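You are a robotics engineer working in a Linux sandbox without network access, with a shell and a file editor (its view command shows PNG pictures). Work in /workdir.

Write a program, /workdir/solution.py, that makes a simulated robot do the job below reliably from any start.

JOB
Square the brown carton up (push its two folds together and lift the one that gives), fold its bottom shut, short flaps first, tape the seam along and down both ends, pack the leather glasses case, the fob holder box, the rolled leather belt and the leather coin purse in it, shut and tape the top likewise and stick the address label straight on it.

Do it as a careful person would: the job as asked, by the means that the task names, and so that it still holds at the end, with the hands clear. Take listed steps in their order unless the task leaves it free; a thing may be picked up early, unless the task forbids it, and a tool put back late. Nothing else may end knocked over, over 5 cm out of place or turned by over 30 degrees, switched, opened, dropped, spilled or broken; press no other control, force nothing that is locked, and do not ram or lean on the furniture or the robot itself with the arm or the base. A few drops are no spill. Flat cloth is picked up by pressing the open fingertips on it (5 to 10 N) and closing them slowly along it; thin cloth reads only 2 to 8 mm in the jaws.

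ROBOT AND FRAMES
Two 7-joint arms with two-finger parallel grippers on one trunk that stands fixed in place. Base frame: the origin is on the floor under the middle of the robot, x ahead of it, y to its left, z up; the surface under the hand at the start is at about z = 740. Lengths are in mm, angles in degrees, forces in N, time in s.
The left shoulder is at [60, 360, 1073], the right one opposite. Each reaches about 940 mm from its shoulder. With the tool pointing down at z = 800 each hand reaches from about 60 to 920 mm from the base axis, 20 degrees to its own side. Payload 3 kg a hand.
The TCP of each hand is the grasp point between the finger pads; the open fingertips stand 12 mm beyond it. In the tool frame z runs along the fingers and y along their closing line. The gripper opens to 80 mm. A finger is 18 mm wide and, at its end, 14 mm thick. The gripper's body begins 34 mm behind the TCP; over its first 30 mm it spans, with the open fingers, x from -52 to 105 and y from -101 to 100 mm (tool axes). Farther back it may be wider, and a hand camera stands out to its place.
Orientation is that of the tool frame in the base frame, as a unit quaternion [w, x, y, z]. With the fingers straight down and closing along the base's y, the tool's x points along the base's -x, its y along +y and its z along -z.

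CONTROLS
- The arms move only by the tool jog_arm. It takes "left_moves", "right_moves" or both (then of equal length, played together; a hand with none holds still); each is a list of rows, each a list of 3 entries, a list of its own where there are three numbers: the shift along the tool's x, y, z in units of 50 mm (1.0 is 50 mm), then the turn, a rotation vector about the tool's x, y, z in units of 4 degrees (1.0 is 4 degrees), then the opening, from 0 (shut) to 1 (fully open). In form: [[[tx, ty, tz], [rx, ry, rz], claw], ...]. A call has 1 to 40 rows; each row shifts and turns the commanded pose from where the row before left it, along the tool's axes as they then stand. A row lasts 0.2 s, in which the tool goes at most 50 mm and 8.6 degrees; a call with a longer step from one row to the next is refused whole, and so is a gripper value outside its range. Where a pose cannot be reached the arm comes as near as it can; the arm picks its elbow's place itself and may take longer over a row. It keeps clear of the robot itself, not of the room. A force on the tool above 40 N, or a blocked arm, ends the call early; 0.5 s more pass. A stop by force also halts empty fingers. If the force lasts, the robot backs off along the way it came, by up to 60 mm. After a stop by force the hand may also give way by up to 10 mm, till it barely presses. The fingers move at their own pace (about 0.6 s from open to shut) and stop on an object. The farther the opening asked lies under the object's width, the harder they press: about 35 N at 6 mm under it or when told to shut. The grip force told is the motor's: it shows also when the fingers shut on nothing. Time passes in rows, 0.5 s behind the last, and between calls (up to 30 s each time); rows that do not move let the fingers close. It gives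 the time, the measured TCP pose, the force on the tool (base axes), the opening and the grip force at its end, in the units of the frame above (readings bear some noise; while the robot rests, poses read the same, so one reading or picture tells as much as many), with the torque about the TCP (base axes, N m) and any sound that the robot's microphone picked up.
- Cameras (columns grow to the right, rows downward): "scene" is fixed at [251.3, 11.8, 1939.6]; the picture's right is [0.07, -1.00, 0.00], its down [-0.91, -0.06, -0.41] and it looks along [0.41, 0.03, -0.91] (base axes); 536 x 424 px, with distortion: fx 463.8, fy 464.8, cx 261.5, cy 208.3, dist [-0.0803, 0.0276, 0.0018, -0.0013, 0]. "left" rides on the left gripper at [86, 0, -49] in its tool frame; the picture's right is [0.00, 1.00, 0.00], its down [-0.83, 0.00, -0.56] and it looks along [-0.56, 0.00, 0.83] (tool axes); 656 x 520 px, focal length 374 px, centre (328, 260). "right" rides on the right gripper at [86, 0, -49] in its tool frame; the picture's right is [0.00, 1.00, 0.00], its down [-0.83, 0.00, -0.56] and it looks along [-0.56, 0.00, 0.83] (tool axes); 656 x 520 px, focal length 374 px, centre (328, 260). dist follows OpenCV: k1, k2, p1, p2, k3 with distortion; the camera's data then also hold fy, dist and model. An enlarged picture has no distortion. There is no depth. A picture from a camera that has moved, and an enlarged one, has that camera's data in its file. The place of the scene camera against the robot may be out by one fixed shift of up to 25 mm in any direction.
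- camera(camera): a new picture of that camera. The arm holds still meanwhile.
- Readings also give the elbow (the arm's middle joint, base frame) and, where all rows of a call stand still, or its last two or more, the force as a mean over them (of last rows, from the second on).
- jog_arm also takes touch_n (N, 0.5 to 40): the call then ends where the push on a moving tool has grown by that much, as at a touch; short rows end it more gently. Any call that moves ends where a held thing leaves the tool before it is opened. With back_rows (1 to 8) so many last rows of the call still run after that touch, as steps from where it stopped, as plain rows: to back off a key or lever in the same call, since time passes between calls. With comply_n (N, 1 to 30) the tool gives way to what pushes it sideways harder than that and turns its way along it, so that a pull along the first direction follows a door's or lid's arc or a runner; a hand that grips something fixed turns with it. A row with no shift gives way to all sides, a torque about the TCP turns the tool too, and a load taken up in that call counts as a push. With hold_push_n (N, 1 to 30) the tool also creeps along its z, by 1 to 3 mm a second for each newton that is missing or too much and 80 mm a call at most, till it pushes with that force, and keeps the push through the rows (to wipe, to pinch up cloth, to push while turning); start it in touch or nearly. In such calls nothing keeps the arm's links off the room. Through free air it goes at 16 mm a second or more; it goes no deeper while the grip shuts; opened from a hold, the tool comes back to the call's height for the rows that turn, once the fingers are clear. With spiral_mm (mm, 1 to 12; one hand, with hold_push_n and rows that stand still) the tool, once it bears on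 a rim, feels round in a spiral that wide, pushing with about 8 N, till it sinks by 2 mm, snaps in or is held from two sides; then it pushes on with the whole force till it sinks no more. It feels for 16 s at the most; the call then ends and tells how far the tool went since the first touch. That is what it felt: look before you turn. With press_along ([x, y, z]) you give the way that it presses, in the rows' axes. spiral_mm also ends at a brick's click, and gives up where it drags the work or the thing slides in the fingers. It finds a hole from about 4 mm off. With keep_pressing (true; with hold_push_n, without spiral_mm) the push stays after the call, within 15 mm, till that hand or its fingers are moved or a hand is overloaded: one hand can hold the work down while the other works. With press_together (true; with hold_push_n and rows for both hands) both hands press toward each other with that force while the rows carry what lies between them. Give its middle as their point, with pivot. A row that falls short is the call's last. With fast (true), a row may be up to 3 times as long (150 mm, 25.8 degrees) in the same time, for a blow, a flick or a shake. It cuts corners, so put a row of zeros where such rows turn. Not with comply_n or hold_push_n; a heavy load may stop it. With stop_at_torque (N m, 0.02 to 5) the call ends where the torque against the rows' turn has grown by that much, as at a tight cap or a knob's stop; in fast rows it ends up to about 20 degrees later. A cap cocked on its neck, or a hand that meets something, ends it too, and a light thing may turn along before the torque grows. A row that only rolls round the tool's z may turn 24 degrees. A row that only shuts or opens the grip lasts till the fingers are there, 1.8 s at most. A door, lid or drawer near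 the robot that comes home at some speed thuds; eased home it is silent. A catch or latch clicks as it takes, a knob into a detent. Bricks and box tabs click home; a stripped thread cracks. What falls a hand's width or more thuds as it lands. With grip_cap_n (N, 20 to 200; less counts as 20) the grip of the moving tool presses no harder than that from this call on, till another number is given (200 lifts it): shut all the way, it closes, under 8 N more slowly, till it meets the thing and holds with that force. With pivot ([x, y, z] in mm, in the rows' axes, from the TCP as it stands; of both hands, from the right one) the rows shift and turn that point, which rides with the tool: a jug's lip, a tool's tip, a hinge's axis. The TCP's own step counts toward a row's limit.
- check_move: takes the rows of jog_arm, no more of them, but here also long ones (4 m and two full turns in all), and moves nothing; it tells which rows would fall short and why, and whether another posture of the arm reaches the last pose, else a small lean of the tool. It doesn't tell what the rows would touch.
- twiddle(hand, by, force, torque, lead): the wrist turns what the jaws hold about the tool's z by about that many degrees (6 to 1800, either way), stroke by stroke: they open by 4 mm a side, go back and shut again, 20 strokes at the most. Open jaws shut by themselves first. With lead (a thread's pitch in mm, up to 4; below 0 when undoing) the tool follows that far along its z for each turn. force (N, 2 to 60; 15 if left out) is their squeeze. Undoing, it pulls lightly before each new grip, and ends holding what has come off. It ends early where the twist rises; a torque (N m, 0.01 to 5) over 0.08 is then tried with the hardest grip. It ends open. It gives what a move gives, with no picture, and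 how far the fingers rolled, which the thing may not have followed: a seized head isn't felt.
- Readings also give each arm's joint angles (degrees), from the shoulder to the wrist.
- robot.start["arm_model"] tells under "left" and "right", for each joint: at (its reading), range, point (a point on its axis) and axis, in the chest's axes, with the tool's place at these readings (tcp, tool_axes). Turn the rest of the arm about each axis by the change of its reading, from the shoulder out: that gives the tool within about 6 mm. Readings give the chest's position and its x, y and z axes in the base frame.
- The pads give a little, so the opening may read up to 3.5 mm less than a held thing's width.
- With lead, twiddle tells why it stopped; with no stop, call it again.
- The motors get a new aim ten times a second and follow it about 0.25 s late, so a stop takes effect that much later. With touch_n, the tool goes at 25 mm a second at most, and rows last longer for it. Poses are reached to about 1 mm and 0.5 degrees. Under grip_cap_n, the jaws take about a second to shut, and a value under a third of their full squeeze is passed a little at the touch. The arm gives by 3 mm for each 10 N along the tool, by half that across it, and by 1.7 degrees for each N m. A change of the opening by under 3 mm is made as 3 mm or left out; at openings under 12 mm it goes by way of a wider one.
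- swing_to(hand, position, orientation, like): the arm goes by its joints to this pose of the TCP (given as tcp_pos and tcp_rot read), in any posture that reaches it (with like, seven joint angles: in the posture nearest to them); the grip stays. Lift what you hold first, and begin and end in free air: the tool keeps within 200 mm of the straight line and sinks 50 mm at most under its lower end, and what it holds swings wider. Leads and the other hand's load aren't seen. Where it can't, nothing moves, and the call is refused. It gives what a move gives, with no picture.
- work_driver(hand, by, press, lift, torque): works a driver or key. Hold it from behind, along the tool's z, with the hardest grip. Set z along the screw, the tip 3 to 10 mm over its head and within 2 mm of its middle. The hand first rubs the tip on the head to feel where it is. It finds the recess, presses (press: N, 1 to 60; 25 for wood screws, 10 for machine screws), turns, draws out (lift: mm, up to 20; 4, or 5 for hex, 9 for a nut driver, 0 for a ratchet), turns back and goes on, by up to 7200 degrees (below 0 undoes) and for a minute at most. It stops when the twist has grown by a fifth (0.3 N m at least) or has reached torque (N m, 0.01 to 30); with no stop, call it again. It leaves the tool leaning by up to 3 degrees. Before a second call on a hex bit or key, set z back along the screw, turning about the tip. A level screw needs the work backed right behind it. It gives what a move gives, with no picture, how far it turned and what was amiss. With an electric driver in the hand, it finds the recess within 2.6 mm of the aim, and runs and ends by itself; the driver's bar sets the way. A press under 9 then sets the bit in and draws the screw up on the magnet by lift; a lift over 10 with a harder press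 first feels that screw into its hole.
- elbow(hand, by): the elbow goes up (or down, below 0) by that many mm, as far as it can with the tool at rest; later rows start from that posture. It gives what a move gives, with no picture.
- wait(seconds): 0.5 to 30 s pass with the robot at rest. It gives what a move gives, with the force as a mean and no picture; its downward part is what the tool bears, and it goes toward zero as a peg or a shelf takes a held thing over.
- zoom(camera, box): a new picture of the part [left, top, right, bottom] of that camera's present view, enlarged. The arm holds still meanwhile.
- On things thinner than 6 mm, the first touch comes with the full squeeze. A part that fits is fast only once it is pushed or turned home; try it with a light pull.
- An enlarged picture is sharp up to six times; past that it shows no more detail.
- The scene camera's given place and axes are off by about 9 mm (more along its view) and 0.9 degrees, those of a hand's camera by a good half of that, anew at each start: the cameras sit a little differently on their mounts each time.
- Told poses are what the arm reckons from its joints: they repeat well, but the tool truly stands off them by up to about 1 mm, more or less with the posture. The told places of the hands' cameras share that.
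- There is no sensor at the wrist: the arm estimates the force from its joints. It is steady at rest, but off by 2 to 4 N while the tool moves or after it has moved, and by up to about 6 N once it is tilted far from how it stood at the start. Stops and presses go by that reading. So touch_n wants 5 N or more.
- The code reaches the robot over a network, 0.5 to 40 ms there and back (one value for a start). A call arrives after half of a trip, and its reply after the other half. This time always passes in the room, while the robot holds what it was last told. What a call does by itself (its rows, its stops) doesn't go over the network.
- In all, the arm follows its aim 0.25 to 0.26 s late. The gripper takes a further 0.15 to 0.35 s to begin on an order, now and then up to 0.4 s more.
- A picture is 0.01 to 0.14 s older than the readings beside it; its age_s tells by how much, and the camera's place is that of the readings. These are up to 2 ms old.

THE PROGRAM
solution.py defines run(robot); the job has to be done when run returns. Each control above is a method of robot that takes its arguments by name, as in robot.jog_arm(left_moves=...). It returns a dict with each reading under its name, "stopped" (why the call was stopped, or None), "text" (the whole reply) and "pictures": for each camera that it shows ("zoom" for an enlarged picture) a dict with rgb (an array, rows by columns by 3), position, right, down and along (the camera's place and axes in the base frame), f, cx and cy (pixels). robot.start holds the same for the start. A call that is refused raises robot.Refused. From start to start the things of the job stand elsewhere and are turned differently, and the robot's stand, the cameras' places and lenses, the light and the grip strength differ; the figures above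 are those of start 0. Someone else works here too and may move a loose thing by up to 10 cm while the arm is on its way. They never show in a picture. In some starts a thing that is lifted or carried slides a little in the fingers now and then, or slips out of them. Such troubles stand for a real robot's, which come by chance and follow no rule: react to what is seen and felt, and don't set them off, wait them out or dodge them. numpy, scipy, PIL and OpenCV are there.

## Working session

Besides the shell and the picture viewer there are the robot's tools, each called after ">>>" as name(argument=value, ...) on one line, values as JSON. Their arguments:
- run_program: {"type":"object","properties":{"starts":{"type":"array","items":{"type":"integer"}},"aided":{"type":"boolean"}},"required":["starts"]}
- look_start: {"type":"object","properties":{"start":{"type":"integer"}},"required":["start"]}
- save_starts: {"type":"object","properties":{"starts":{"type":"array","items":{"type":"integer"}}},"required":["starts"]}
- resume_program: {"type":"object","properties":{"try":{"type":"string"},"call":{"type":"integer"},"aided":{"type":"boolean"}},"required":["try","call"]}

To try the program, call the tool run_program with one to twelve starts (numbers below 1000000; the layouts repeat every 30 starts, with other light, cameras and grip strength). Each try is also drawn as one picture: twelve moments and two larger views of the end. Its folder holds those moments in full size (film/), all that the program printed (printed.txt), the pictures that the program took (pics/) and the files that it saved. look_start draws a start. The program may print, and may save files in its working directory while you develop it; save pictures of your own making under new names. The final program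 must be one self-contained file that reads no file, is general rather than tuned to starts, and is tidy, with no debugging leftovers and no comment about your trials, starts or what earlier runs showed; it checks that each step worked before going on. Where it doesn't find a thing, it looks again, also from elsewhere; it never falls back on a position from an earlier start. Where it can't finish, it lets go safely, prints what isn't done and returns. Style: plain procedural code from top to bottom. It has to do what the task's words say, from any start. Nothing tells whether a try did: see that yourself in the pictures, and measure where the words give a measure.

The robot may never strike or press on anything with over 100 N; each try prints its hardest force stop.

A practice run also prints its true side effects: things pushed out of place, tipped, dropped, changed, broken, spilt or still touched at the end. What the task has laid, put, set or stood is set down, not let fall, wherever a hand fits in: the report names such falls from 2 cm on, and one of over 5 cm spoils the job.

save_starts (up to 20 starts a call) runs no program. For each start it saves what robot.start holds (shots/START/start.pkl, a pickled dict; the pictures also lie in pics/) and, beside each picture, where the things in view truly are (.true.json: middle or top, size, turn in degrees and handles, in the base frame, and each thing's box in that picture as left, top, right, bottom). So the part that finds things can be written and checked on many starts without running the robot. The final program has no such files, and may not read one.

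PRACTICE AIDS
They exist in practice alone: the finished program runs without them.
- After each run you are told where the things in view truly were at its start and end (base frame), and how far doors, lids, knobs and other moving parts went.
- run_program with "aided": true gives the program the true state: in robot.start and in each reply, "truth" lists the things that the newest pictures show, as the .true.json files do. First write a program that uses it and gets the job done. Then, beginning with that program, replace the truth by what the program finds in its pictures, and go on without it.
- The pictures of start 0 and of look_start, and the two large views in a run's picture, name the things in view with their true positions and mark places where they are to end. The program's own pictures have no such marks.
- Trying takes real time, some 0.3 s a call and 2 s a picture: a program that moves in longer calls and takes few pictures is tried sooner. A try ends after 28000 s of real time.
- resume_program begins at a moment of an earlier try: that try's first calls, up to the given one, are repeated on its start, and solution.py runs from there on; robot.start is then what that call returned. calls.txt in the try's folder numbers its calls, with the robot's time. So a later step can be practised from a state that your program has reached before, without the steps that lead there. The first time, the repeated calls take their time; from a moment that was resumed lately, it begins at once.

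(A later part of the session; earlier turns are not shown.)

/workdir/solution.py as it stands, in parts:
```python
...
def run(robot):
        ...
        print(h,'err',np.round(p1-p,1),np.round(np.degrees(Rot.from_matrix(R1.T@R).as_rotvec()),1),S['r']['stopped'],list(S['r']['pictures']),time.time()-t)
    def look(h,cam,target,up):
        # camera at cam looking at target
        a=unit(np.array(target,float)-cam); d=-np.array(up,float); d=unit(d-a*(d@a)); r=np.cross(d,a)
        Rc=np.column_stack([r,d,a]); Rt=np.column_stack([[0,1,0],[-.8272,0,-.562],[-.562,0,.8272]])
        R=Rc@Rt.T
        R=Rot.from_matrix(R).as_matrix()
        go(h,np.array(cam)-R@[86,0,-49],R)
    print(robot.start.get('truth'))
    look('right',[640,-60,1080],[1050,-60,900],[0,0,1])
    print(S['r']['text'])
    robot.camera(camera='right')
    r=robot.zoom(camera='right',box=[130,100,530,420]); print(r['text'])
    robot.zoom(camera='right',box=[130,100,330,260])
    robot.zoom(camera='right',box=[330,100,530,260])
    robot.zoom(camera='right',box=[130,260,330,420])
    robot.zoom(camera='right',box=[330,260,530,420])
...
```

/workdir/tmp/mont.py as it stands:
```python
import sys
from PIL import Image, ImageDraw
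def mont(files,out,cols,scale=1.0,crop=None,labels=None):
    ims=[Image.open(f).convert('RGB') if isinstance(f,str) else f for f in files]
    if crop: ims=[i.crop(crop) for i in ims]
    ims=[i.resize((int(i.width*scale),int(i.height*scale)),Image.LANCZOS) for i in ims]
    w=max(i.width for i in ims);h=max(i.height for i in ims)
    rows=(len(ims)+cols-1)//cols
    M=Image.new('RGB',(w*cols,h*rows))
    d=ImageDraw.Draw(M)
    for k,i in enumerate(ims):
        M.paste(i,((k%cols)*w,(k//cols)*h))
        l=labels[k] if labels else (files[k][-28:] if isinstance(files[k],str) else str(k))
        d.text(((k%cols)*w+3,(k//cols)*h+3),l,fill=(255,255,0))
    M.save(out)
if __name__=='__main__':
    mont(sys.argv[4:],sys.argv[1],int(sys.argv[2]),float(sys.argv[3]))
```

>>> run_program(starts=[27], aided=true)

```text
start 27: the program ran to its end; ended at 12 s after 13 calls; force stops 0; side effects: none; picture: runs/003_start27/film.png
truly, at the start (base frame, mm): brown carton middle [730.0, 90.0, 742.0], turned -90.0 degrees; leather glasses case middle [825.0, 335.0, 761.0], turned -93.0 degrees; brown carton inside top [688.0, 90.0, 813.0], turned -90.0 degrees; fob holder box middle [730.0, 335.0, 763.0], turned -86.0 degrees; rolled leather belt middle [635.0, 385.0, 760.0], turned 120.0 degrees; leather coin purse middle [638.0, 285.0, 757.0], turned -2.0 degrees; address label middle [774.0, -405.0, 815.0], turned -90.0 degrees; brown carton right bottom flap middle [651.0, -80.0, 744.0], turned to -0.0 degrees (shut 90.0, open 0.0); brown carton back bottom flap middle [647.0, -50.0, 751.0], turned to 0.0 degrees (shut 90.0, open 0.0); red tape gun middle [740.0, -249.0, 769.0], turned 0.0 degrees; brown carton back wall middle [731.0, -50.0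, 751.0], turned to 178.0 degrees (shut 90.0, open 0.0); brown carton back top flap middle [814.0, -50.0, 751.0], turned to 0.0 degrees (shut 90.0, open 0.0); brown carton left bottom flap middle [651.0, 120.0, 748.0], turned to 0.0 degrees (shut 90.0, open 0.0); brown carton front bottom flap middle [647.0, 90.0, 742.0], turned to 0.0 degrees (shut 90.0, open 0.0); label feeder middle [800.0, -405.0, 777.0], turned -90.0 degrees; order board middle [730.0, 335.0, 743.0], turned -90.0 degrees
truly, at the end (base frame, mm): brown carton middle [730.0, 90.0, 742.0], turned -90.0 degrees; leather glasses case middle [825.0, 335.0, 761.0], turned -93.0 degrees; brown carton inside top [688.0, 90.0, 813.0], turned -90.0 degrees; fob holder box middle [730.0, 335.0, 763.0], turned -86.0 degrees; rolled leather belt middle [635.0, 385.0, 760.0], turned 120.0 degrees; leather coin purse middle [638.0, 285.0, 757.0], turned -2.0 degrees; address label middle [774.0, -405.0, 815.0], turned -90.0 degrees; brown carton back bottom flap middle [647.0, -50.0, 751.0], turned to 0.0 degrees (shut 90.0, open 0.0); brown carton right bottom flap middle [651.0, -80.0, 744.0], turned to -0.0 degrees (shut 90.0, open 0.0); brown carton back wall middle [731.0, -50.0, 751.0], turned to 178.0 degrees (shut 90.0, open 0.0); brown carton front bottom flap middle [647.0, 90.0, 742.0], turned to 0.0 degrees (shut 90.0, open 0.0); brown carton back top flap middle [814.0, -50.0, 751.0], turned to 0.0 degrees (shut 90.0, open 0.0); brown carton left bottom flap middle [651.0, 120.0, 748.0], turned to 0.0 degrees (shut 90.0, open 0.0); brown carton left wall middle [730.0, 120.0, 748.0], turned to 2.0 degrees (shut 90.0, open 0.0); red tape gun middle [740.0, -249.0, 769.0], turned 0.0 degrees;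 brown carton front top flap middle [814.0, 90.0, 742.0], turned to 0.0 degrees (shut 90.0, open 0.0)
truly, parts that move: brown carton right bottom flap turns from 90 (shut) to 0 (open) degrees: -0 at the start, -0 to -0 on the way, -0 at the end; brown carton back bottom flap turns from 90 (shut) to 0 (open) degrees: 0 at the start, 0 to 0 on the way, 0 at the end; brown carton back wall turns from 90 (shut) to 0 (open) degrees: 178 at the start, 178 to 178 on the way, 178 at the end; brown carton back top flap turns from 90 (shut) to 0 (open) degrees: 0 at the start, 0 to 0 on the way, 0 at the end; brown carton left bottom flap turns from 90 (shut) to 0 (open) degrees: 0 at the start, 0 to 0 on the way, 0 at the end; brown carton front bottom flap turns from 90 (shut) to 0 (open) degrees: 0 at the start, 0 to 0 on the way, 0 at the end; brown carton left wall turns from 90 (shut) to 0 (open) degrees: 2 at the start, 2 to 2 on the way, 2 at the end; brown carton front top flap turns from 90 (shut) to 0 (open) degrees: 0 at the start, 0 to 0 on the way, 0 at the end
.0, 58.0], 'yaw': 0.0, 'tilt': 0, 'foot_top_z': [740.0, 798.0], 'handles': [[646.0, -267.0, 769.0]]}, {'name': 'brown carton back wall', 'centre': [731.0, -50.0, 751.0], 'moves': 'turns', 'axis': [-1.0, 0.0, 0.0], 'pivot': [731.0, -150.0, 749.0], 'now': 178.0, 'shut_open': [90.0, 0.0]}, {'name': 'brown carton back top flap', 'centre': [814.0, -50.0, 751.0], 'handles': [[842.0, -50.0, 751.0]], 'moves': 'turns', 'axis': [0.0, 1.0, 0.0], 'pivot': [779.0, -50.0, 751.0], 'now': 0.0, 'shut_open': [90.0, 0.0]}, {'name': 'brown carton left bottom flap', 'centre': [651.0, 120.0, 748.0], 'handles': [[623.0, 98.0, 749.0]], 'moves': 'turns', 'axis': [0.0, -1.0, 0.03], 'pivot': [686.0, 120.0, 748.0], 'now': 0.0, 'shut_open':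 [90.0, 0.0]}, {'name': 'brown carton front bottom flap', 'centre': [647.0, 90.0, 742.0], 'handles': [[619.0, 123.0, 742.0]], 'moves': 'turns', 'axis': [0.0, 1.0, 0.0], 'pivot': [682.0, 90.0, 742.0], 'now': 0.0, 'shut_open': [90.0, 0.0]}, {'name': 'label feeder', 'centre': [800.0, -405.0, 777.0], 'size': [120.0, 118.0, 75.0], 'yaw': -90.0, 'tilt': 0, 'foot_top_z': [740.0, 815.0]}, {'name': 'order board', 'centre': [730.0, 335.0, 743.0], 'size': [200.0, 290.0, 6.0], 'yaw': -90.0, 'tilt': 0, 'foot_top_z': [740.0, 746.0]}]
right err [-31.8 -29.5  14.7] [-35.3   0.2  29.5] None [] 2.291264295578003
t: 4.2
left_tcp_pos: [457.9, 281.8, 1075.4]
left_tcp_rot: [-0.001, -0.001, 1.0, 0.0]
left_wrist_force: [0.7, 0.8, 1.3]
left_torque: [-0.19, 0.02, 0.06]
left_opening: 80.1
left_gripper_force: 0.1
left_joint angles: [4.6, -25.2, 6.0, 143.7, 2.9, 61.5, 8.7]
left_elbow: [-1.0, 356.0, 1394.1]
right_tcp_pos: [672.0, -89.5, 1019.1]
right_tcp_rot: [0.001, 0.59, 0.391, 0.707]
right_wrist_force: [0.8, -2.9, 2.3]
right_torque: [0.18, 0.03, 0.42]
right_opening: 80.1
right_gripper_force: 0.1
right_joint angles: [0.3, 16.1, 21.4, 126.5, 163.9, 51.3, -29.3]
right_elbow: [221.1, -329.1, 1355.0]
right hand out of reach, approached as far as the arm can: row 18 (row 18: joint 5 at its end (1 is at the shoulder); short by 7.0 mm and 7.0 degrees)
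right joints allow a turn about the tool's z of: [200.0, -180.0]
chest position: [0.0, -0.4, 1072.8]
chest axes: [[1.0, 0.0, -0.0001], [0.0, 1.0, 0.0004], [0.0001, -0.0004, 1.0]]
1.62 times; it has an f, cx and cy of its own
right err [-17.8  29.2   9.6] [20.9  3.1 -8.8] None [] 1.7420861721038818
right err [-0.2  0.5  0.7] [ 0.1 -0.  -0. ] None [] 1.029531478881836
right err [ 0.1  0.1 -0.2] [-0.3  0.1 -0.2] None [] 1.1216425895690918
```

```bash
cd /workdir; ls runs/003_start27 runs/003_start27/*/; cat runs/003_start27/calls.txt | cut -c1-200; head -c 400 runs/003_start27/printed.txt
```

```text
runs/003_start27:
calls.txt
film
film.png
pics
printed.txt
solution.py

runs/003_start27/film/:
00_0s.png
01_0s.png
02_0s.png
03_8s.png
04_8s.png
05_8s.png
06_8s.png
07_8s.png
08_8s.png
09_12s.png
10_12s.png
11_12s.png

runs/003_start27/pics/:
000_left.json
000_left.png
000_right.json
000_right.png
000_scene.json
000_scene.png
002_right.json
002_right.png
003_zoom.json
003_zoom.png
004_zoom.json
004_zoom.png
005_zoom.json
005_zoom.png
006_zoom.json
006_zoom.png
007_zoom.json
007_zoom.png
010_right.json
010_right.png
012_right.json
012_right.png
014_right.json
014_right.png
1 4.2 s jog_arm
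2 4.2 s camera
3 4.3 s zoom
4 4.3 s zoom
5 4.3 s zoom
6 4.3 s zoom
7 4.4 s zoom
8 7.9 s jog_arm
9 8.0 s camera
10 10.0 s jog_arm
11 10.0 s camera
12 12.3 s jog_arm
13 12.3 s camera
['Refused', 'start']
[{'name': 'brown carton', 'centre': [730.0, 90.0, 742.0], 'size': [200.0, 96.0, 4.0], 'yaw': -90.0, 'tilt': 0, 'foot_top_z': [740.0, 743.0]}, {'name': 'leather glasses case', 'centre': [825.0, 335.0, 761.0], 'size': [145.0, 52.0, 30.0], 'yaw': -93.0, 'tilt': 0, 'foot_top_z': [746.0, 776.0]}, {'name': 'brown carton inside', 'top': [688.0, 90.0, 813.0], 'size': [188.0, 128.0], '
```

View /workdir/runs/003_start27/film.png

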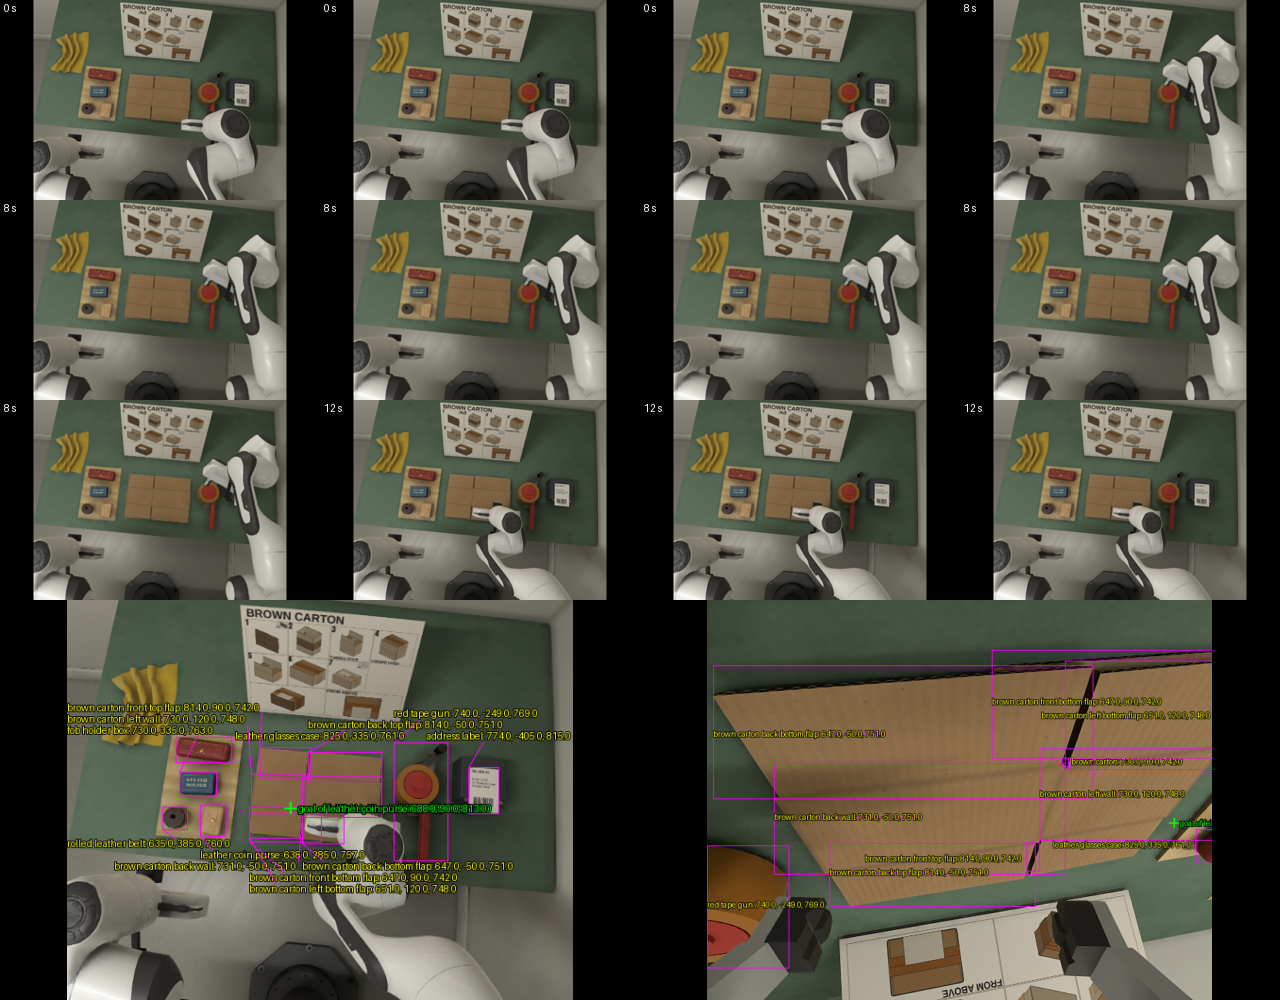

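```bash
cd /workdir; python3 - <<'E'
s=open('solution.py').read()
i=s.index("    print(robot.start.get('truth'))")
s=s[:i]+'''    look('right',[700,-60,1150],[1080,-60,880],[0,0,-1])
    robot.camera(camera='right')
    for b in ([130,100,530,420],[130,100,330,260],[330,100,530,260],[130,260,330,420],[330,260,530,420]):
        robot.zoom(camera='right',box=b)
    look('right',[700,-255,1000],[735,-255,740],[-1,0,0])
    robot.camera(camera='right')
    look('right',[600,-420,950],[760,-420,790],[-1,0,0])
    robot.camera(camera='right')
    look('right',[560,-255,950],[735,-255,740],[-1,0,0])
    robot.camera(camera='right')
    robot.zoom(camera='scene',box=[185,5,390,165])
'''
open('solution.py','w').write(s)
E
```

```text
(no output)
```

>>> run_program(starts=[27])

```text
start 27: the program ran to its end; ended at 10 s after 14 calls; force stops 0; side effects: none; picture: runs/004_start27/film.png
truly, at the start (base frame, mm): brown carton middle [730.0, 90.0, 742.0], turned -90.0 degrees; leather glasses case middle [825.0, 335.0, 761.0], turned -93.0 degrees; brown carton inside top [688.0, 90.0, 813.0], turned -90.0 degrees; fob holder box middle [730.0, 335.0, 763.0], turned -86.0 degrees; rolled leather belt middle [635.0, 385.0, 760.0], turned 120.0 degrees; leather coin purse middle [638.0, 285.0, 757.0], turned -2.0 degrees; address label middle [774.0, -405.0, 815.0], turned -90.0 degrees; brown carton right bottom flap middle [651.0, -80.0, 744.0], turned to -0.0 degrees (shut 90.0, open 0.0); brown carton back bottom flap middle [647.0, -50.0, 751.0], turned to 0.0 degrees (shut 90.0, open 0.0); red tape gun middle [740.0, -249.0, 769.0], turned 0.0 degrees; brown carton back wall middle [731.0, -50.0, 751.0], turned to 178.0 degrees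 (shut 90.0, open 0.0); brown carton back top flap middle [814.0, -50.0, 751.0], turned to 0.0 degrees (shut 90.0, open 0.0); brown carton left bottom flap middle [651.0, 120.0, 748.0], turned to 0.0 degrees (shut 90.0, open 0.0); brown carton front bottom flap middle [647.0, 90.0, 742.0], turned to 0.0 degrees (shut 90.0, open 0.0); label feeder middle [800.0, -405.0, 777.0], turned -90.0 degrees; order board middle [730.0, 335.0, 743.0], turned -90.0 degrees
truly, at the end (base frame, mm): brown carton middle [730.0, 90.0, 742.0], turned -90.0 degrees; leather glasses case middle [825.0, 335.0, 761.0], turned -93.0 degrees; brown carton inside top [688.0, 90.0, 813.0], turned -90.0 degrees; fob holder box middle [730.0, 335.0, 763.0], turned -86.0 degrees; rolled leather belt middle [635.0, 385.0, 760.0], turned 120.0 degrees; leather coin purse middle [638.0, 285.0, 757.0], turned -2.0 degrees; address label middle [774.0, -405.0, 815.0], turned -90.0 degrees; red tape gun middle [740.0, -249.0, 769.0], turned 0.0 degrees; brown carton right bottom flap middle [651.0, -80.0, 744.0], turned to -0.0 degrees (shut 90.0, open 0.0); label feeder middle [800.0, -405.0, 777.0], turned -90.0 degrees; brown carton right wall middle [731.0, -80.0, 744.0], turned to 2.0 degrees (shut 90.0, open 0.0); brown carton back bottom flap middle [647.0, -50.0, 751.0], turned to 0.0 degrees (shut 90.0, open 0.0); brown carton back wall middle [731.0, -50.0, 751.0], turned to 178.0 degrees (shut 90.0, open 0.0); brown carton right top flap middle [810.0, -80.0, 744.0], turned to -0.0 degrees (shut 90.0, open 0.0); brown carton back top flap middle [814.0, -50.0, 751.0], turned to 0.0 degrees (shut 90.0, open 0.0); brown carton front bottom flap middle [647.0, 90.0, 742.0], turned to 0.0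 degrees (shut 90.0, open 0.0)
truly, parts that move: brown carton right bottom flap turns from 90 (shut) to 0 (open) degrees: -0 at the start, -0 to -0 on the way, -0 at the end; brown carton back bottom flap turns from 90 (shut) to 0 (open) degrees: 0 at the start, 0 to 0 on the way, 0 at the end; brown carton back wall turns from 90 (shut) to 0 (open) degrees: 178 at the start, 178 to 178 on the way, 178 at the end; brown carton back top flap turns from 90 (shut) to 0 (open) degrees: 0 at the start, 0 to 0 on the way, 0 at the end; brown carton left bottom flap turns from 90 (shut) to 0 (open) degrees: 0 at the start, 0 to 0 on the way, 0 at the end; brown carton front bottom flap turns from 90 (shut) to 0 (open) degrees: 0 at the start, 0 to 0 on the way, 0 at the end; brown carton front top flap turns from 90 (shut) to 0 (open) degrees: 0 at the start, 0 to 0 on the way, 0 at the end; brown carton left top flap turns from 90 (shut) to 0 (open) degrees: 0 at the start, 0 to 0 on the way, 0 at the end
['Refused', 'start']
right err [-0.3 -1.4  0.1] [-0.2 -0.   0. ] None [] 1.188556432723999
right err [ 0.2  1.3 -0.9] [-0.1  0.   0.2] None [] 1.1838536262512207
right err [ 0.8  2.6 -1. ] [-0.  -0.  -0.3] None [] 1.2855865955352783
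right err [-1.7 -3.3  0.3] [0.1 0.  0.2] None [] 0.9845352172851562
```

```bash
cd /workdir; ls runs/004_start27/pics/*.png; cd runs/004_start27/pics; python3 /workdir/tmp/mont.py /workdir/tmp/m1.png 2 1 004_zoom.png 005_zoom.png 006_zoom.png 007_zoom.png;  python3 /workdir/tmp/mont.py /workdir/tmp/m2.png 2 1 01*_right.png 01*zoom.png
```

```text
runs/004_start27/pics/000_left.png
runs/004_start27/pics/000_right.png
runs/004_start27/pics/000_scene.png
runs/004_start27/pics/002_right.png
runs/004_start27/pics/003_zoom.png
runs/004_start27/pics/004_zoom.png
runs/004_start27/pics/005_zoom.png
runs/004_start27/pics/006_zoom.png
runs/004_start27/pics/007_zoom.png
runs/004_start27/pics/010_right.png
runs/004_start27/pics/012_right.png
runs/004_start27/pics/014_right.png
runs/004_start27/pics/015_zoom.png
```

View /workdir/tmp/m1.png

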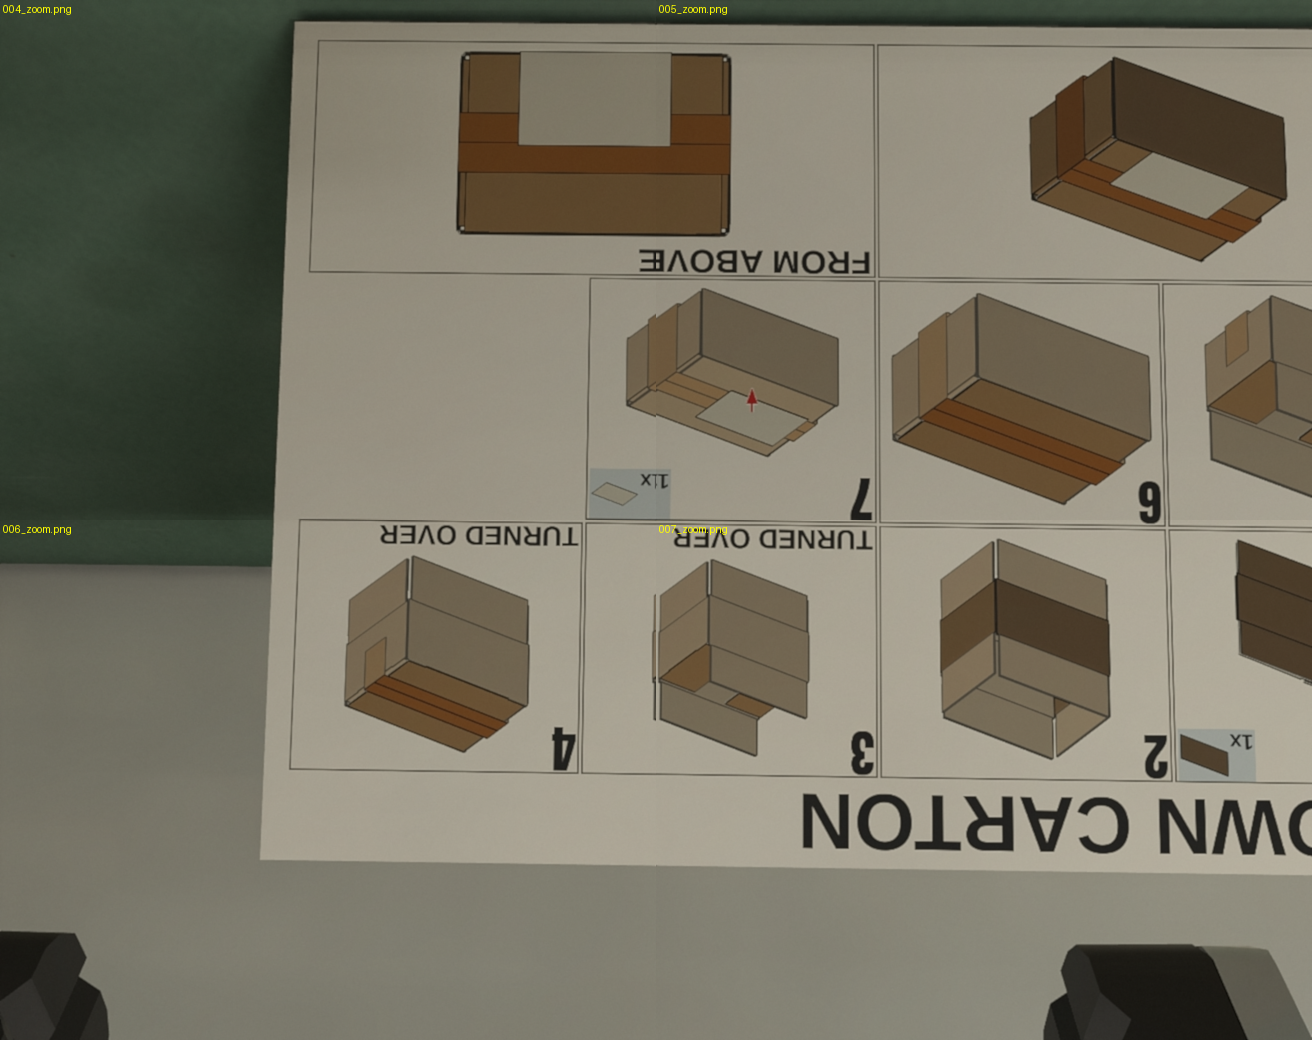

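View /workdir/tmp/m2.png

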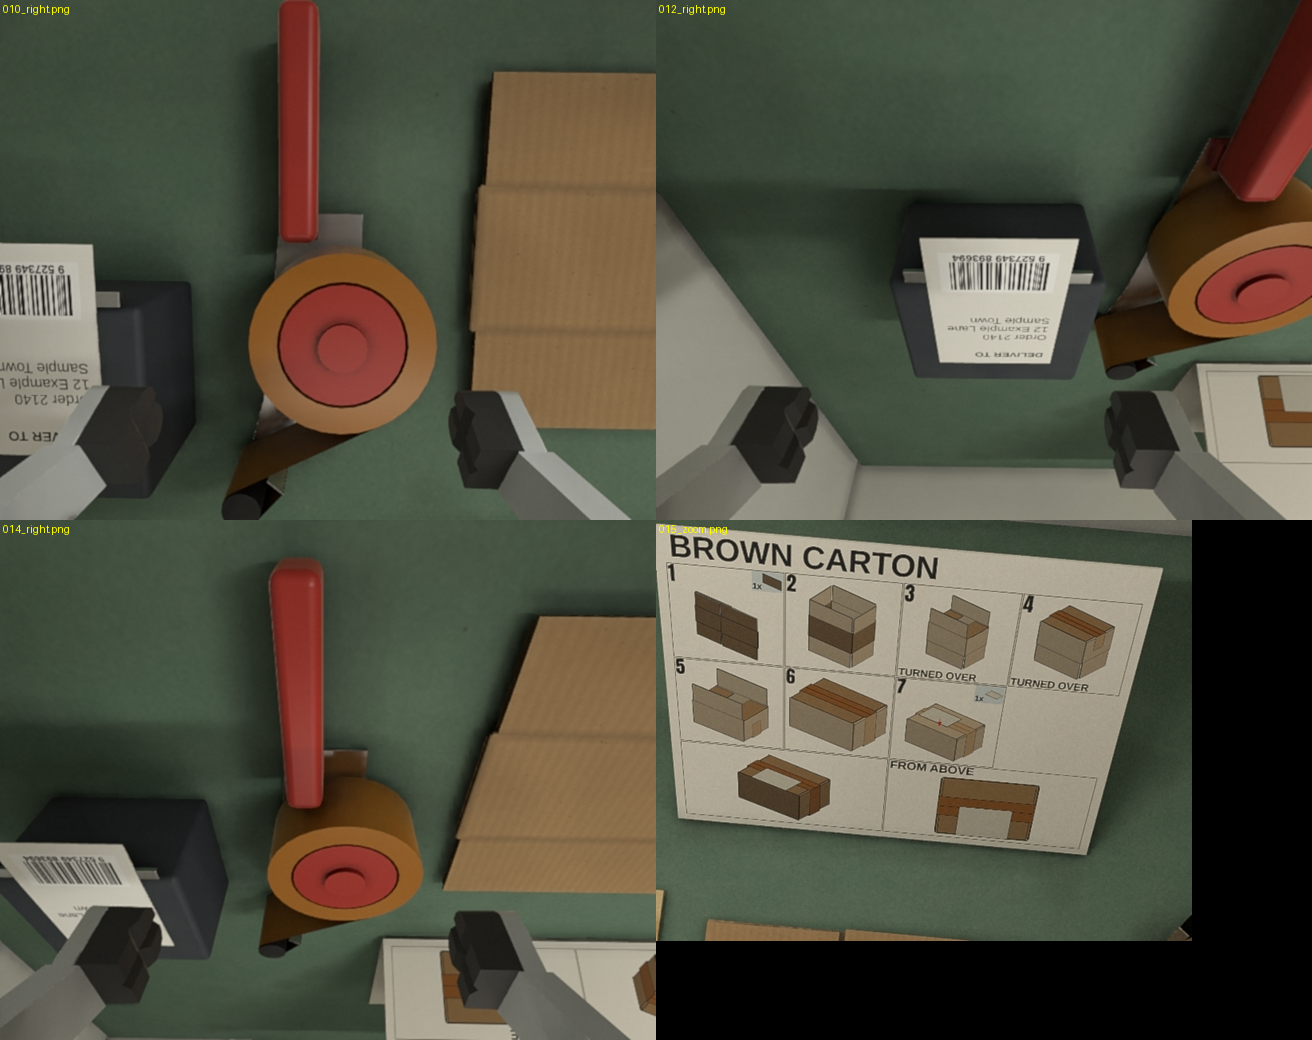

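```bash
cd /workdir; mkdir -p dev; cat > dev/lib.py <<'E'
import numpy as np, time, pickle
from types import SimpleNamespace
from scipy.spatial.transform import Rotation as Rot
from PIL import Image
np.set_printoptions(precision=1,suppress=True,linewidth=160)
S=SimpleNamespace()
X,Y,Z=np.eye(3)
L,R_='left','right'
def V(*a): return np.array(a,float)
def unit(v):
    v=np.array(v,float); return v/np.linalg.norm(v)
def rot(axis,deg): return Rot.from_rotvec(unit(axis)*np.radians(deg)).as_matrix()
def rotvec(R): return np.degrees(Rot.from_matrix(R).as_rotvec())
def frame(z,y):
    z=unit(z); y=np.array(y,float); y=unit(y-z*(y@z)); return np.column_stack([np.cross(y,z),y,z])
DOWN=frame(-Z,Y)
def pose(h):
    q=S.r[h+'_tcp_rot']
    return V(*S.r[h+'_tcp_pos']),Rot.from_quat([q[1],q[2],q[3],q[0]]).as_matrix()
def force(h): return V(*S.r[h+'_wrist_force'])
def begin(robot):
    S.robot=robot; S.r=robot.start; S.truth={}; S.n=0; S.log=open('log.txt','w'); S.track=True
    S.cmd={h:pose(h) for h in (L,R_)}
    S.grip={h:min(1,S.r[h+'_opening']/80) for h in (L,R_)}
    for h in (L,R_):
        if S.r[h+'_gripper_force']>5: S.grip[h]=0
    note(S.r)
def log(*a):
    print(*a,file=S.log); S.log.flush()
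def note(r):
    for t in r.get('truth') or []: S.truth[t['name'].replace('brown carton ','')]=t
def call(name,**kw):
    r=getattr(S.robot,name)(**kw); S.n+=1
    if 'left_tcp_pos' in r: S.r=r
    note(r)
    return r
def rows_to(p0,R0,p1,R1,g0,g1,n):
    rv=rotvec(R0.T@R1); out=[]
    for i in range(n):
        Ri=R0@Rot.from_rotvec(np.radians(rv)*i/n).as_matrix()
        out.append([list(Ri.T@(p1-p0)/n/50),list(rv/n/4),float(g1)])
    return out
def move(left=None,right=None,step=40,turn=8,hold=0,tag='',**opt):
    """each hand: a waypoint (p,R[,g]) or a list of them"""
    ways={h:(w if isinstance(w,list) else [w]) for h,w in ((L,left),(R_,right)) if w is not None}
    cur={h:(*S.cmd[h],S.grip[h]) for h in ways}; rows={h:[] for h in ways}
    for k in range(max(map(len,ways.values()))):
        nxt={}
        for h,w in ways.items():
            e=w[min(k,len(w)-1)]
            nxt[h]=(cur[h][0] if e[0] is None else V(*e[0]),cur[h][1] if e[1] is None else e[1],e[2] if len(e)>2 else cur[h][2])
        n=int(max(1,*[np.ceil(max(np.linalg.norm(nxt[h][0]-cur[h][0])/step,np.linalg.norm(rotvec(cur[h][1].T@nxt[h][1]))/turn)-1e-6) for h in ways]))
        for h in ways: rows[h]+=rows_to(*cur[h][:2],*nxt[h][:2],cur[h][2],nxt[h][2],n)
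        cur=nxt
    for h in ways: rows[h]+=[[[0,0,0],[0,0,0],float(cur[h][2])]]*hold
    N=len(next(iter(rows.values()))); ok=True
    for i in range(0,N,40):
        r=call('jog_arm',**{h+'_moves':rows[h][i:i+40] for h in ways},**opt)
        odd=[l for l in r['text'].split('\n') if not l.startswith(('t:','left_','right_','chest'))]
        if r['stopped'] or 'out of reach' in r['text']: ok=False; break
    for h in ways:
        S.grip[h]=cur[h][2]
        S.cmd[h]=cur[h][:2] if ok and S.track and not ({'comply_n','hold_push_n'}&set(opt)) else pose(h)
        p,R=pose(h)
        log('%d %s t%.0f %s'%(S.n,tag,r['t'],h[0]),p,'e',p-cur[h][0],rotvec(R@cur[h][1].T),'F',force(h),'o',r[h+'_opening'],r[h+'_gripper_force'])
    if r['stopped'] or odd: log('    !',r['stopped'],odd)
    return ok
def go(h,p=None,R=None,g=None,**kw):
    return move(**{h:(p,R) if g is None else (p,R,g)},**kw)
def shift(h,d,**kw): return go(h,S.cmd[h][0]+V(*d),**kw)
def grip(h,g,**kw): return go(h,None,None,g,**kw)
CAMR=Rot.from_matrix(np.column_stack([[0,1,0],[-.8272,0,-.562],[-.562,0,.8272]])).as_matrix()
def view(cam,target,up):
    a=unit(V(*target)-cam); d=-V(*up); d=unit(d-a*(d@a))
    R=np.column_stack([np.cross(d,a),d,a])@CAMR.T
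    return V(*cam)-R@V(86,0,-49),R
def snap(cam,name=None,box=None):
    r=call('zoom',camera=cam,box=box) if box else call('camera',camera=cam)
    pic=list(r['pictures'].values())[0]
    if name:
        Image.fromarray(np.asarray(pic['rgb'],np.uint8)).save('s_'+name+'.png')
        pickle.dump(dict(pic=pic,r={k:v for k,v in S.r.items() if k!='pictures'},truth=r.get('truth')),open('s_'+name+'.pkl','wb'))
    S.seen=[t['name'].replace('brown carton ','') for t in r.get('truth') or []]
    return pic
def project(pic,P):
    d=np.atleast_2d(P)-pic['position']; z=d@pic['along']
    return np.column_stack([pic['cx']+pic['f']*(d@pic['right'])/z,pic['cy']+pic['f']*(d@pic['down'])/z])
def peek(name,c=(680,20,800),rad=230):
    pic=S.scene if hasattr(S,'scene') else S.robot.start['pictures'].get('scene') or snap('scene')
    S.scene=pic
    u=project(pic,V(*c))[0]; k=rad*pic['f']/np.linalg.norm(V(*c)-pic['position'])
    snap('scene',name,[int(max(0,u[0]-k*1.26)),int(max(0,u[1]-k)),int(min(536,u[0]+k*1.26)),int(min(424,u[1]+k))])
    state(name)
def state(tag=''):
    o=[]
    for n in S.seen:
        t=S.truth[n]
        if 'now' in t: o.append('%s=%d'%(''.join(w[0] for w in n.split()),t['now']))
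        elif n in('brown carton','inside'): o.append('%s%s y%s t%s'%(n[:2],t.get('centre',t.get('top')),t.get('yaw'),t.get('tilt')))
    log('  ##',S.n,tag,' '.join(sorted(o)))
E
cat > dev/b.sh <<'E'
#!/bin/bash
# build: lib + given files -> solution.py
cd /workdir; cat dev/lib.py "$@" > solution.py; python3 -m py_compile solution.py
E
chmod +x dev/b.sh
cat > dev/e1.py <<'E'
def run(robot):
    begin(robot)
    for p in ([600,-200,1000],[450,-400,900],[700,-100,1100]):
        go(R_,p,rot(Z,p[0]/10-50)@DOWN)
    go(R_,[600,-400,800],DOWN,0)
    go(R_,[600,-400,730],touch_n=6,tag='touch')
    shift(R_,[0,0,-4],tag='press'); shift(R_,[0,0,0],hold=3,tag='still'); shift(R_,[0,0,0],hold=3,tag='still'); shift(R_,[0,0,2],tag='up2')
    log(S.r['text'])
    shift(R_,[0,0,200]); grip(R_,1)
    rl=V(868,-300,765)
    for k,(c,up) in enumerate([([820,-300,900],[-1,0,0]),([800,-150,870],[0,0,-1]),([800,-400,930],[-1,0,0])]):
        move(right=view(V(*c)+[0,0,60],rl,up)); move(right=view(V(*c)+[0,0,20],rl,up))
        snap(R_,'g%d'%k); snap(R_,'gz%d'%k,[228,180,428,340])
    move(right=view(V(560,-200,1100),V(700,-100,740),[-1,0,0]),left=view(V(560,200,1100),V(700,100,740),[-1,0,0]))
    snap(R_,'r'); snap(L,'l')
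E
dev/b.sh dev/e1.py
cat > dev/show.py <<'E'
#!/usr/bin/env python3
"""show.py [-r run] [-c cols] [-s scale] names... : log + montage of the last run"""
import sys,glob,os,argparse
sys.path.insert(0,'/workdir/tmp'); from mont import mont
a=argparse.ArgumentParser(); a.add_argument('-r'); a.add_argument('-c',type=int,default=3); a.add_argument('-s',type=float,default=.7); a.add_argument('-q',action='store_true'); a.add_argument('-t',type=int,default=60); a.add_argument('n',nargs='*'); a=a.parse_args()
d=sorted(glob.glob('/workdir/runs/%s*'%(a.r or '')),key=lambda p:int(os.path.basename(p).split('_')[0]))[-1]
print(d)
if not a.q and os.path.exists(d+'/log.txt'): print(''.join(open(d+'/log.txt').readlines()[-a.t:]))
fs=[f for n in a.n for f in sorted(glob.glob(d+'/s_'+n+'.png'))] if a.n else sorted(glob.glob(d+'/s_*.png'))
if fs: mont(fs,'/workdir/tmp/m.png',a.c,a.s,labels=[os.path.basename(f)[2:-4] for f in fs])
E
chmod +x dev/show.py
```

```text
(no output)
```

>>> run_program(starts=[27], aided=true)

```text
start 27: the program ran to its end; ended at 33 s after 26 calls; force stops 0; side effects: none; picture: runs/005_start27/film.png
truly, at the start (base frame, mm): brown carton middle [730.0, 90.0, 742.0], turned -90.0 degrees; leather glasses case middle [825.0, 335.0, 761.0], turned -93.0 degrees; brown carton inside top [688.0, 90.0, 813.0], turned -90.0 degrees; fob holder box middle [730.0, 335.0, 763.0], turned -86.0 degrees; rolled leather belt middle [635.0, 385.0, 760.0], turned 120.0 degrees; leather coin purse middle [638.0, 285.0, 757.0], turned -2.0 degrees; address label middle [774.0, -405.0, 815.0], turned -90.0 degrees; brown carton right bottom flap middle [651.0, -80.0, 744.0], turned to -0.0 degrees (shut 90.0, open 0.0); brown carton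 back bottom flap middle [647.0, -50.0, 751.0], turned to 0.0 degrees (shut 90.0, open 0.0); red tape gun middle [740.0, -249.0, 769.0], turned 0.0 degrees; brown carton back wall middle [731.0, -50.0, 751.0], turned to 178.0 degrees (shut 90.0, open 0.0); brown carton back top flap middle [814.0, -50.0, 751.0], turned to 0.0 degrees (shut 90.0, open 0.0); brown carton left bottom flap middle [651.0, 120.0, 748.0], turned to 0.0 degrees (shut 90.0, open 0.0); brown carton front bottom flap middle [647.0, 90.0, 742.0], turned to 0.0 degrees (shut 90.0, open 0.0); label feeder middle [800.0, -405.0, 777.0], turned -90.0 degrees; order board middle [730.0, 335.0, 743.0], turned -90.0 degrees
truly, at the end (base frame, mm): brown carton middle [730.0, 90.0, 742.0], turned -90.0 degrees; leather glasses case middle [825.0, 335.0, 761.0], turned -93.0 degrees; brown carton inside top [688.0, 90.0, 813.0], turned -90.0 degrees; fob holder box middle [730.0, 335.0, 763.0], turned -86.0 degrees; rolled leather belt middle [635.0, 385.0, 760.0], turned 120.0 degrees; leather coin purse middle [638.0, 285.0, 757.0], turned -2.0 degrees; address label middle [774.0, -405.0, 815.0], turned -90.0 degrees; brown carton left bottom flap middle [651.0, 120.0, 748.0], turned to 0.0 degrees (shut 90.0, open 0.0); red tape gun middle [740.0, -249.0, 769.0], turned 0.0 degrees; brown carton front bottom flap middle [647.0, 90.0, 742.0], turned to 0.0 degrees (shut 90.0, open 0.0); brown carton right bottom flap middle [651.0, -80.0, 744.0], turned to -0.0 degrees (shut 90.0, open 0.0); brown carton left wall middle [730.0, 120.0, 748.0], turned to 2.0 degrees (shut 90.0, open 0.0); brown carton back bottom flap middle [647.0, -50.0, 751.0], turned to 0.0 degrees (shut 90.0, open 0.0); brown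 carton right wall middle [731.0, -80.0, 744.0], turned to 2.0 degrees (shut 90.0, open 0.0); brown carton back wall middle [731.0, -50.0, 751.0], turned to 178.0 degrees (shut 90.0, open 0.0); brown carton left top flap middle [810.0, 120.0, 748.0], turned to 0.0 degrees (shut 90.0, open 0.0)
truly, parts that move: brown carton right bottom flap turns from 90 (shut) to 0 (open) degrees: -0 at the start, -0 to -0 on the way, -0 at the end; brown carton back bottom flap turns from 90 (shut) to 0 (open) degrees: 0 at the start, 0 to 0 on the way, 0 at the end; brown carton back wall turns from 90 (shut) to 0 (open) degrees: 178 at the start, 178 to 178 on the way, 178 at the end; brown carton back top flap turns from 90 (shut) to 0 (open) degrees: 0 at the start, 0 to 0 on the way, 0 at the end; brown carton left bottom flap turns from 90 (shut) to 0 (open) degrees: 0 at the start, 0 to 0 on the way, 0 at the end; brown carton front bottom flap turns from 90 (shut) to 0 (open) degrees: 0 at the start, 0 to 0 on the way, 0 at the end; brown carton left wall turns from 90 (shut) to 0 (open) degrees: 2 at the start, 2 to 2 on the way, 2 at the end; brown carton front top flap turns from 90 (shut) to 0 (open) degrees: 0 at the start, 0 to 0 on the way, 0 at the end
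```

```bash
cd /workdir; ls runs/005*; dev/show.py -c 2 -s 0.9 'gz*' g1 r l
```

```text
calls.txt
film
film.png
log.txt
pics
printed.txt
s_g0.pkl
s_g0.png
s_g1.pkl
s_g1.png
s_g2.pkl
s_g2.png
s_gz0.pkl
s_gz0.png
s_gz1.pkl
s_gz1.png
s_gz2.pkl
s_gz2.png
s_l.pkl
s_l.png
s_r.pkl
s_r.png
solution.py
/workdir/runs/005_start27
1  t1 r [ 600.  -200.7  999.8] e [ 0.  -0.7 -0.2] [ 0.1  0.2 -0.1] F [ 1.1 -0.8  0.9] o 80.1 0.1
    ! None ["right joints allow a turn about the tool's z of: [110.0, -210.0]"]
2  t3 r [ 449.8 -400.5  899.7] e [-0.2 -0.5 -0.3] [ 0.3 -0.2  0.1] F [3.5 1.  1. ] o 80.1 0.0
    ! None ["right joints allow a turn about the tool's z of: [120.0, -250.0]"]
3  t6 r [ 699.8 -100.9 1100.2] e [-0.2 -0.9  0.2] [-0.4  0.2  0. ] F [ 2.   2.  -0.4] o 80.1 0.2
    ! None ["right joints allow a turn about the tool's z of: [120.0, -220.0]"]
4  t8 r [ 599.3 -400.7  799.5] e [-0.7 -0.7 -0.5] [0.  0.1 0.3] F [ 2.7  0.3 -0.3] o 0.0 22.1
    ! None ["right joints allow a turn about the tool's z of: [160.0, -240.0]"]
5 touch t11 r [ 599.7 -400.2  753. ] e [-0.3 -0.2 23. ] [-0.1  0.1 -0.2] F [ 2.5  2.7 -1.3] o 0.0 22.3
    ! stopped in row 2 (right hand): the force on the tool changed by as much as was asked; the commanded pose now lies on the row's line, as far along as the tool got ["right joints allow a turn about the tool's z of: [160.0, -250.0]", "stopped in row 2 (right hand): the force on the tool changed by as much as was asked; the commanded pose now lies on the row's line, as far along as the tool got"]
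6 press t12 r [ 599.7 -400.2  753. ] e [0. 0. 4.] [ 0.1 -0.1 -0. ] F [-1.6  2.6  8.1] o 0.0 22.1
    ! None ["right joints allow a turn about the tool's z of: [160.0, -250.0]"]
7 still t13 r [ 599.7 -400.2  753. ] e [0. 0. 4.] [ 0.1 -0.1 -0. ] F [-1.6  2.6  8.1] o 0.0 22.1
    ! None ["right joints allow a turn about the tool's z of: [160.0, -250.0]"]
8 still t14 r [ 599.7 -400.2  753. ] e [0. 0. 4.] [ 0.1 -0.1 -0. ] F [-1.7  2.6  8.1] o 0.0 21.4
    ! None ["right joints allow a turn about the tool's z of: [160.0, -250.0]"]
9 up2 t15 r [ 599.7 -400.2  753. ] e [0. 0. 2.] [ 0.1 -0.1 -0. ] F [0.3 2.6 3.7] o 0.0 22.3
    ! None ["right joints allow a turn about the tool's z of: [160.0, -250.0]"]
t: 15.1
left_tcp_pos: [457.5, 282.0, 1075.2]
left_tcp_rot: [-0.001, -0.001, 1.0, 0.0]
left_wrist_force: [2.8, 1.3, 0.9]
left_torque: [-0.19, 0.37, 0.0]
left_opening: 80.1
left_gripper_force: 0.0
left_joint angles: [4.7, -25.1, 6.0, 143.7, 2.9, 61.4, 8.8]
left_elbow: [-0.0, 356.2, 1393.8]
right_tcp_pos: [599.7, -400.2, 753.0]
right_tcp_rot: [0.0, 0.002, 1.0, 0.0]
right_wrist_force: [0.3, 2.6, 3.7]
right_torque: [-0.16, 0.2, 0.13]
right_opening: 0.0
right_gripper_force: 22.3
right_joint angles: [-1.6, 33.4, -2.2, 126.3, 3.4, 20.4, -6.5]
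right_elbow: [302.8, -370.2, 1291.1]
right joints allow a turn about the tool's z of: [160.0, -250.0]
chest position: [-0.2, 0.1, 1072.8]
chest axes: [[1.0, 0.0, 0.0002], [0.0, 1.0, -0.0001], [-0.0002, 0.0001, 1.0]]
10  t17 r [ 598.6 -401.6  950.6] e [-1.1 -1.4 -0.4] [ 0.1 -0.  -0. ] F [1.3 1.5 0.8] o 0.0 22.1
    ! None ["right joints allow a turn about the tool's z of: [120.0, -200.0]"]
11  t18 r [ 598.5 -401.4  950.9] e [-1.2 -1.2 -0.1] [ 0.1 -0.  -0. ] F [0.9 1.9 1.1] o 80.1 0.0
    ! None ["right joints allow a turn about the tool's z of: [120.0, -200.0]"]
12  t20 r [ 808.7 -326.1  902. ] e [-74.9 -26.1  17.9] [-0.  -5.4 -0.1] F [ 3.3  0.9 -1.3] o 80.1 0.0
    ! None ['right hand out of reach, approached as far as the arm can: row 6 (row 6: the arm is stretched; short by 4.0 mm and 0.0 degrees)', "right joints allow a turn about the tool's z of: [120.0, -210.0]"]
13  t21 r [ 808.3 -326.   901.2] e [-79.6 -26.   53.2] [ 0. -2.  0.] F [ 3.5  0.3 -1.3] o 80.1 0.0
    ! None ['right hand out of reach, approached as far as the arm can: row 1 (row 1: the arm is stretched; short by 33.0 mm and 1.0 degrees)', "right joints allow a turn about the tool's z of: [120.0, -210.0]"]
16  t24 r [ 838.3 -235.6  897.2] e [-0.4 -0.3 -0.7] [-0.  -0.1  0.3] F [ 1.9  1.6 -0.8] o 80.1 0.1
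    ! None ["right joints allow a turn about the tool's z of: [50.0, -300.0]"]
17  t25 r [ 840.3 -239.3  870.9] e [ 0.2 -0.8 -0.1] [0.1 0.1 0.2] F [1.5 2.  0.3] o 80.1 0.1
    ! None ["right joints allow a turn about the tool's z of: [40.0, -300.0]"]
20  t29 r [ 854.2 -320.5  904.2] e [-11.5  49.4 -18.1] [-15.7  -7.6 -26. ] F [ 2.8  2.  -0.5] o 80.1 0.1
    ! None ['right hand out of reach, approached as far as the arm can: row 8 (row 8: the arm is stretched; short by 12.0 mm and 7.0 degrees)', "right joints allow a turn about the tool's z of: [100.0, -230.0]"]
21  t30 r [ 853.2 -322.3  901.8] e [-15.6  43.9  14.4] [-19.2  -4.1 -24.9] F [ 3.5  1.2 -2.1] o 80.1 0.1
    ! None ['right hand out of reach, approached as far as the arm can: row 1 (row 1: the arm is stretched; short by 9.0 mm and 6.0 degrees)', "right joints allow a turn about the tool's z of: [100.0, -230.0]"]
24  t33 l [ 631.8  181.6 1034.8] e [-0.2 -0.2  0.2] [-0.1 -0.2  0. ] F [-0.4 -0.4  0.7] o 80.1 0.1
24  t33 r [ 632.9 -180.5 1035.6] e [0.9 1.3 1. ] [-0.   0.  -0.1] F [ 1.9  0.2 -0.2] o 80.1 0.0
    ! None ["left joints allow a turn about the tool's z of: [220.0, -120.0]", "right joints allow a turn about the tool's z of: [110.0, -220.0]"]
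```

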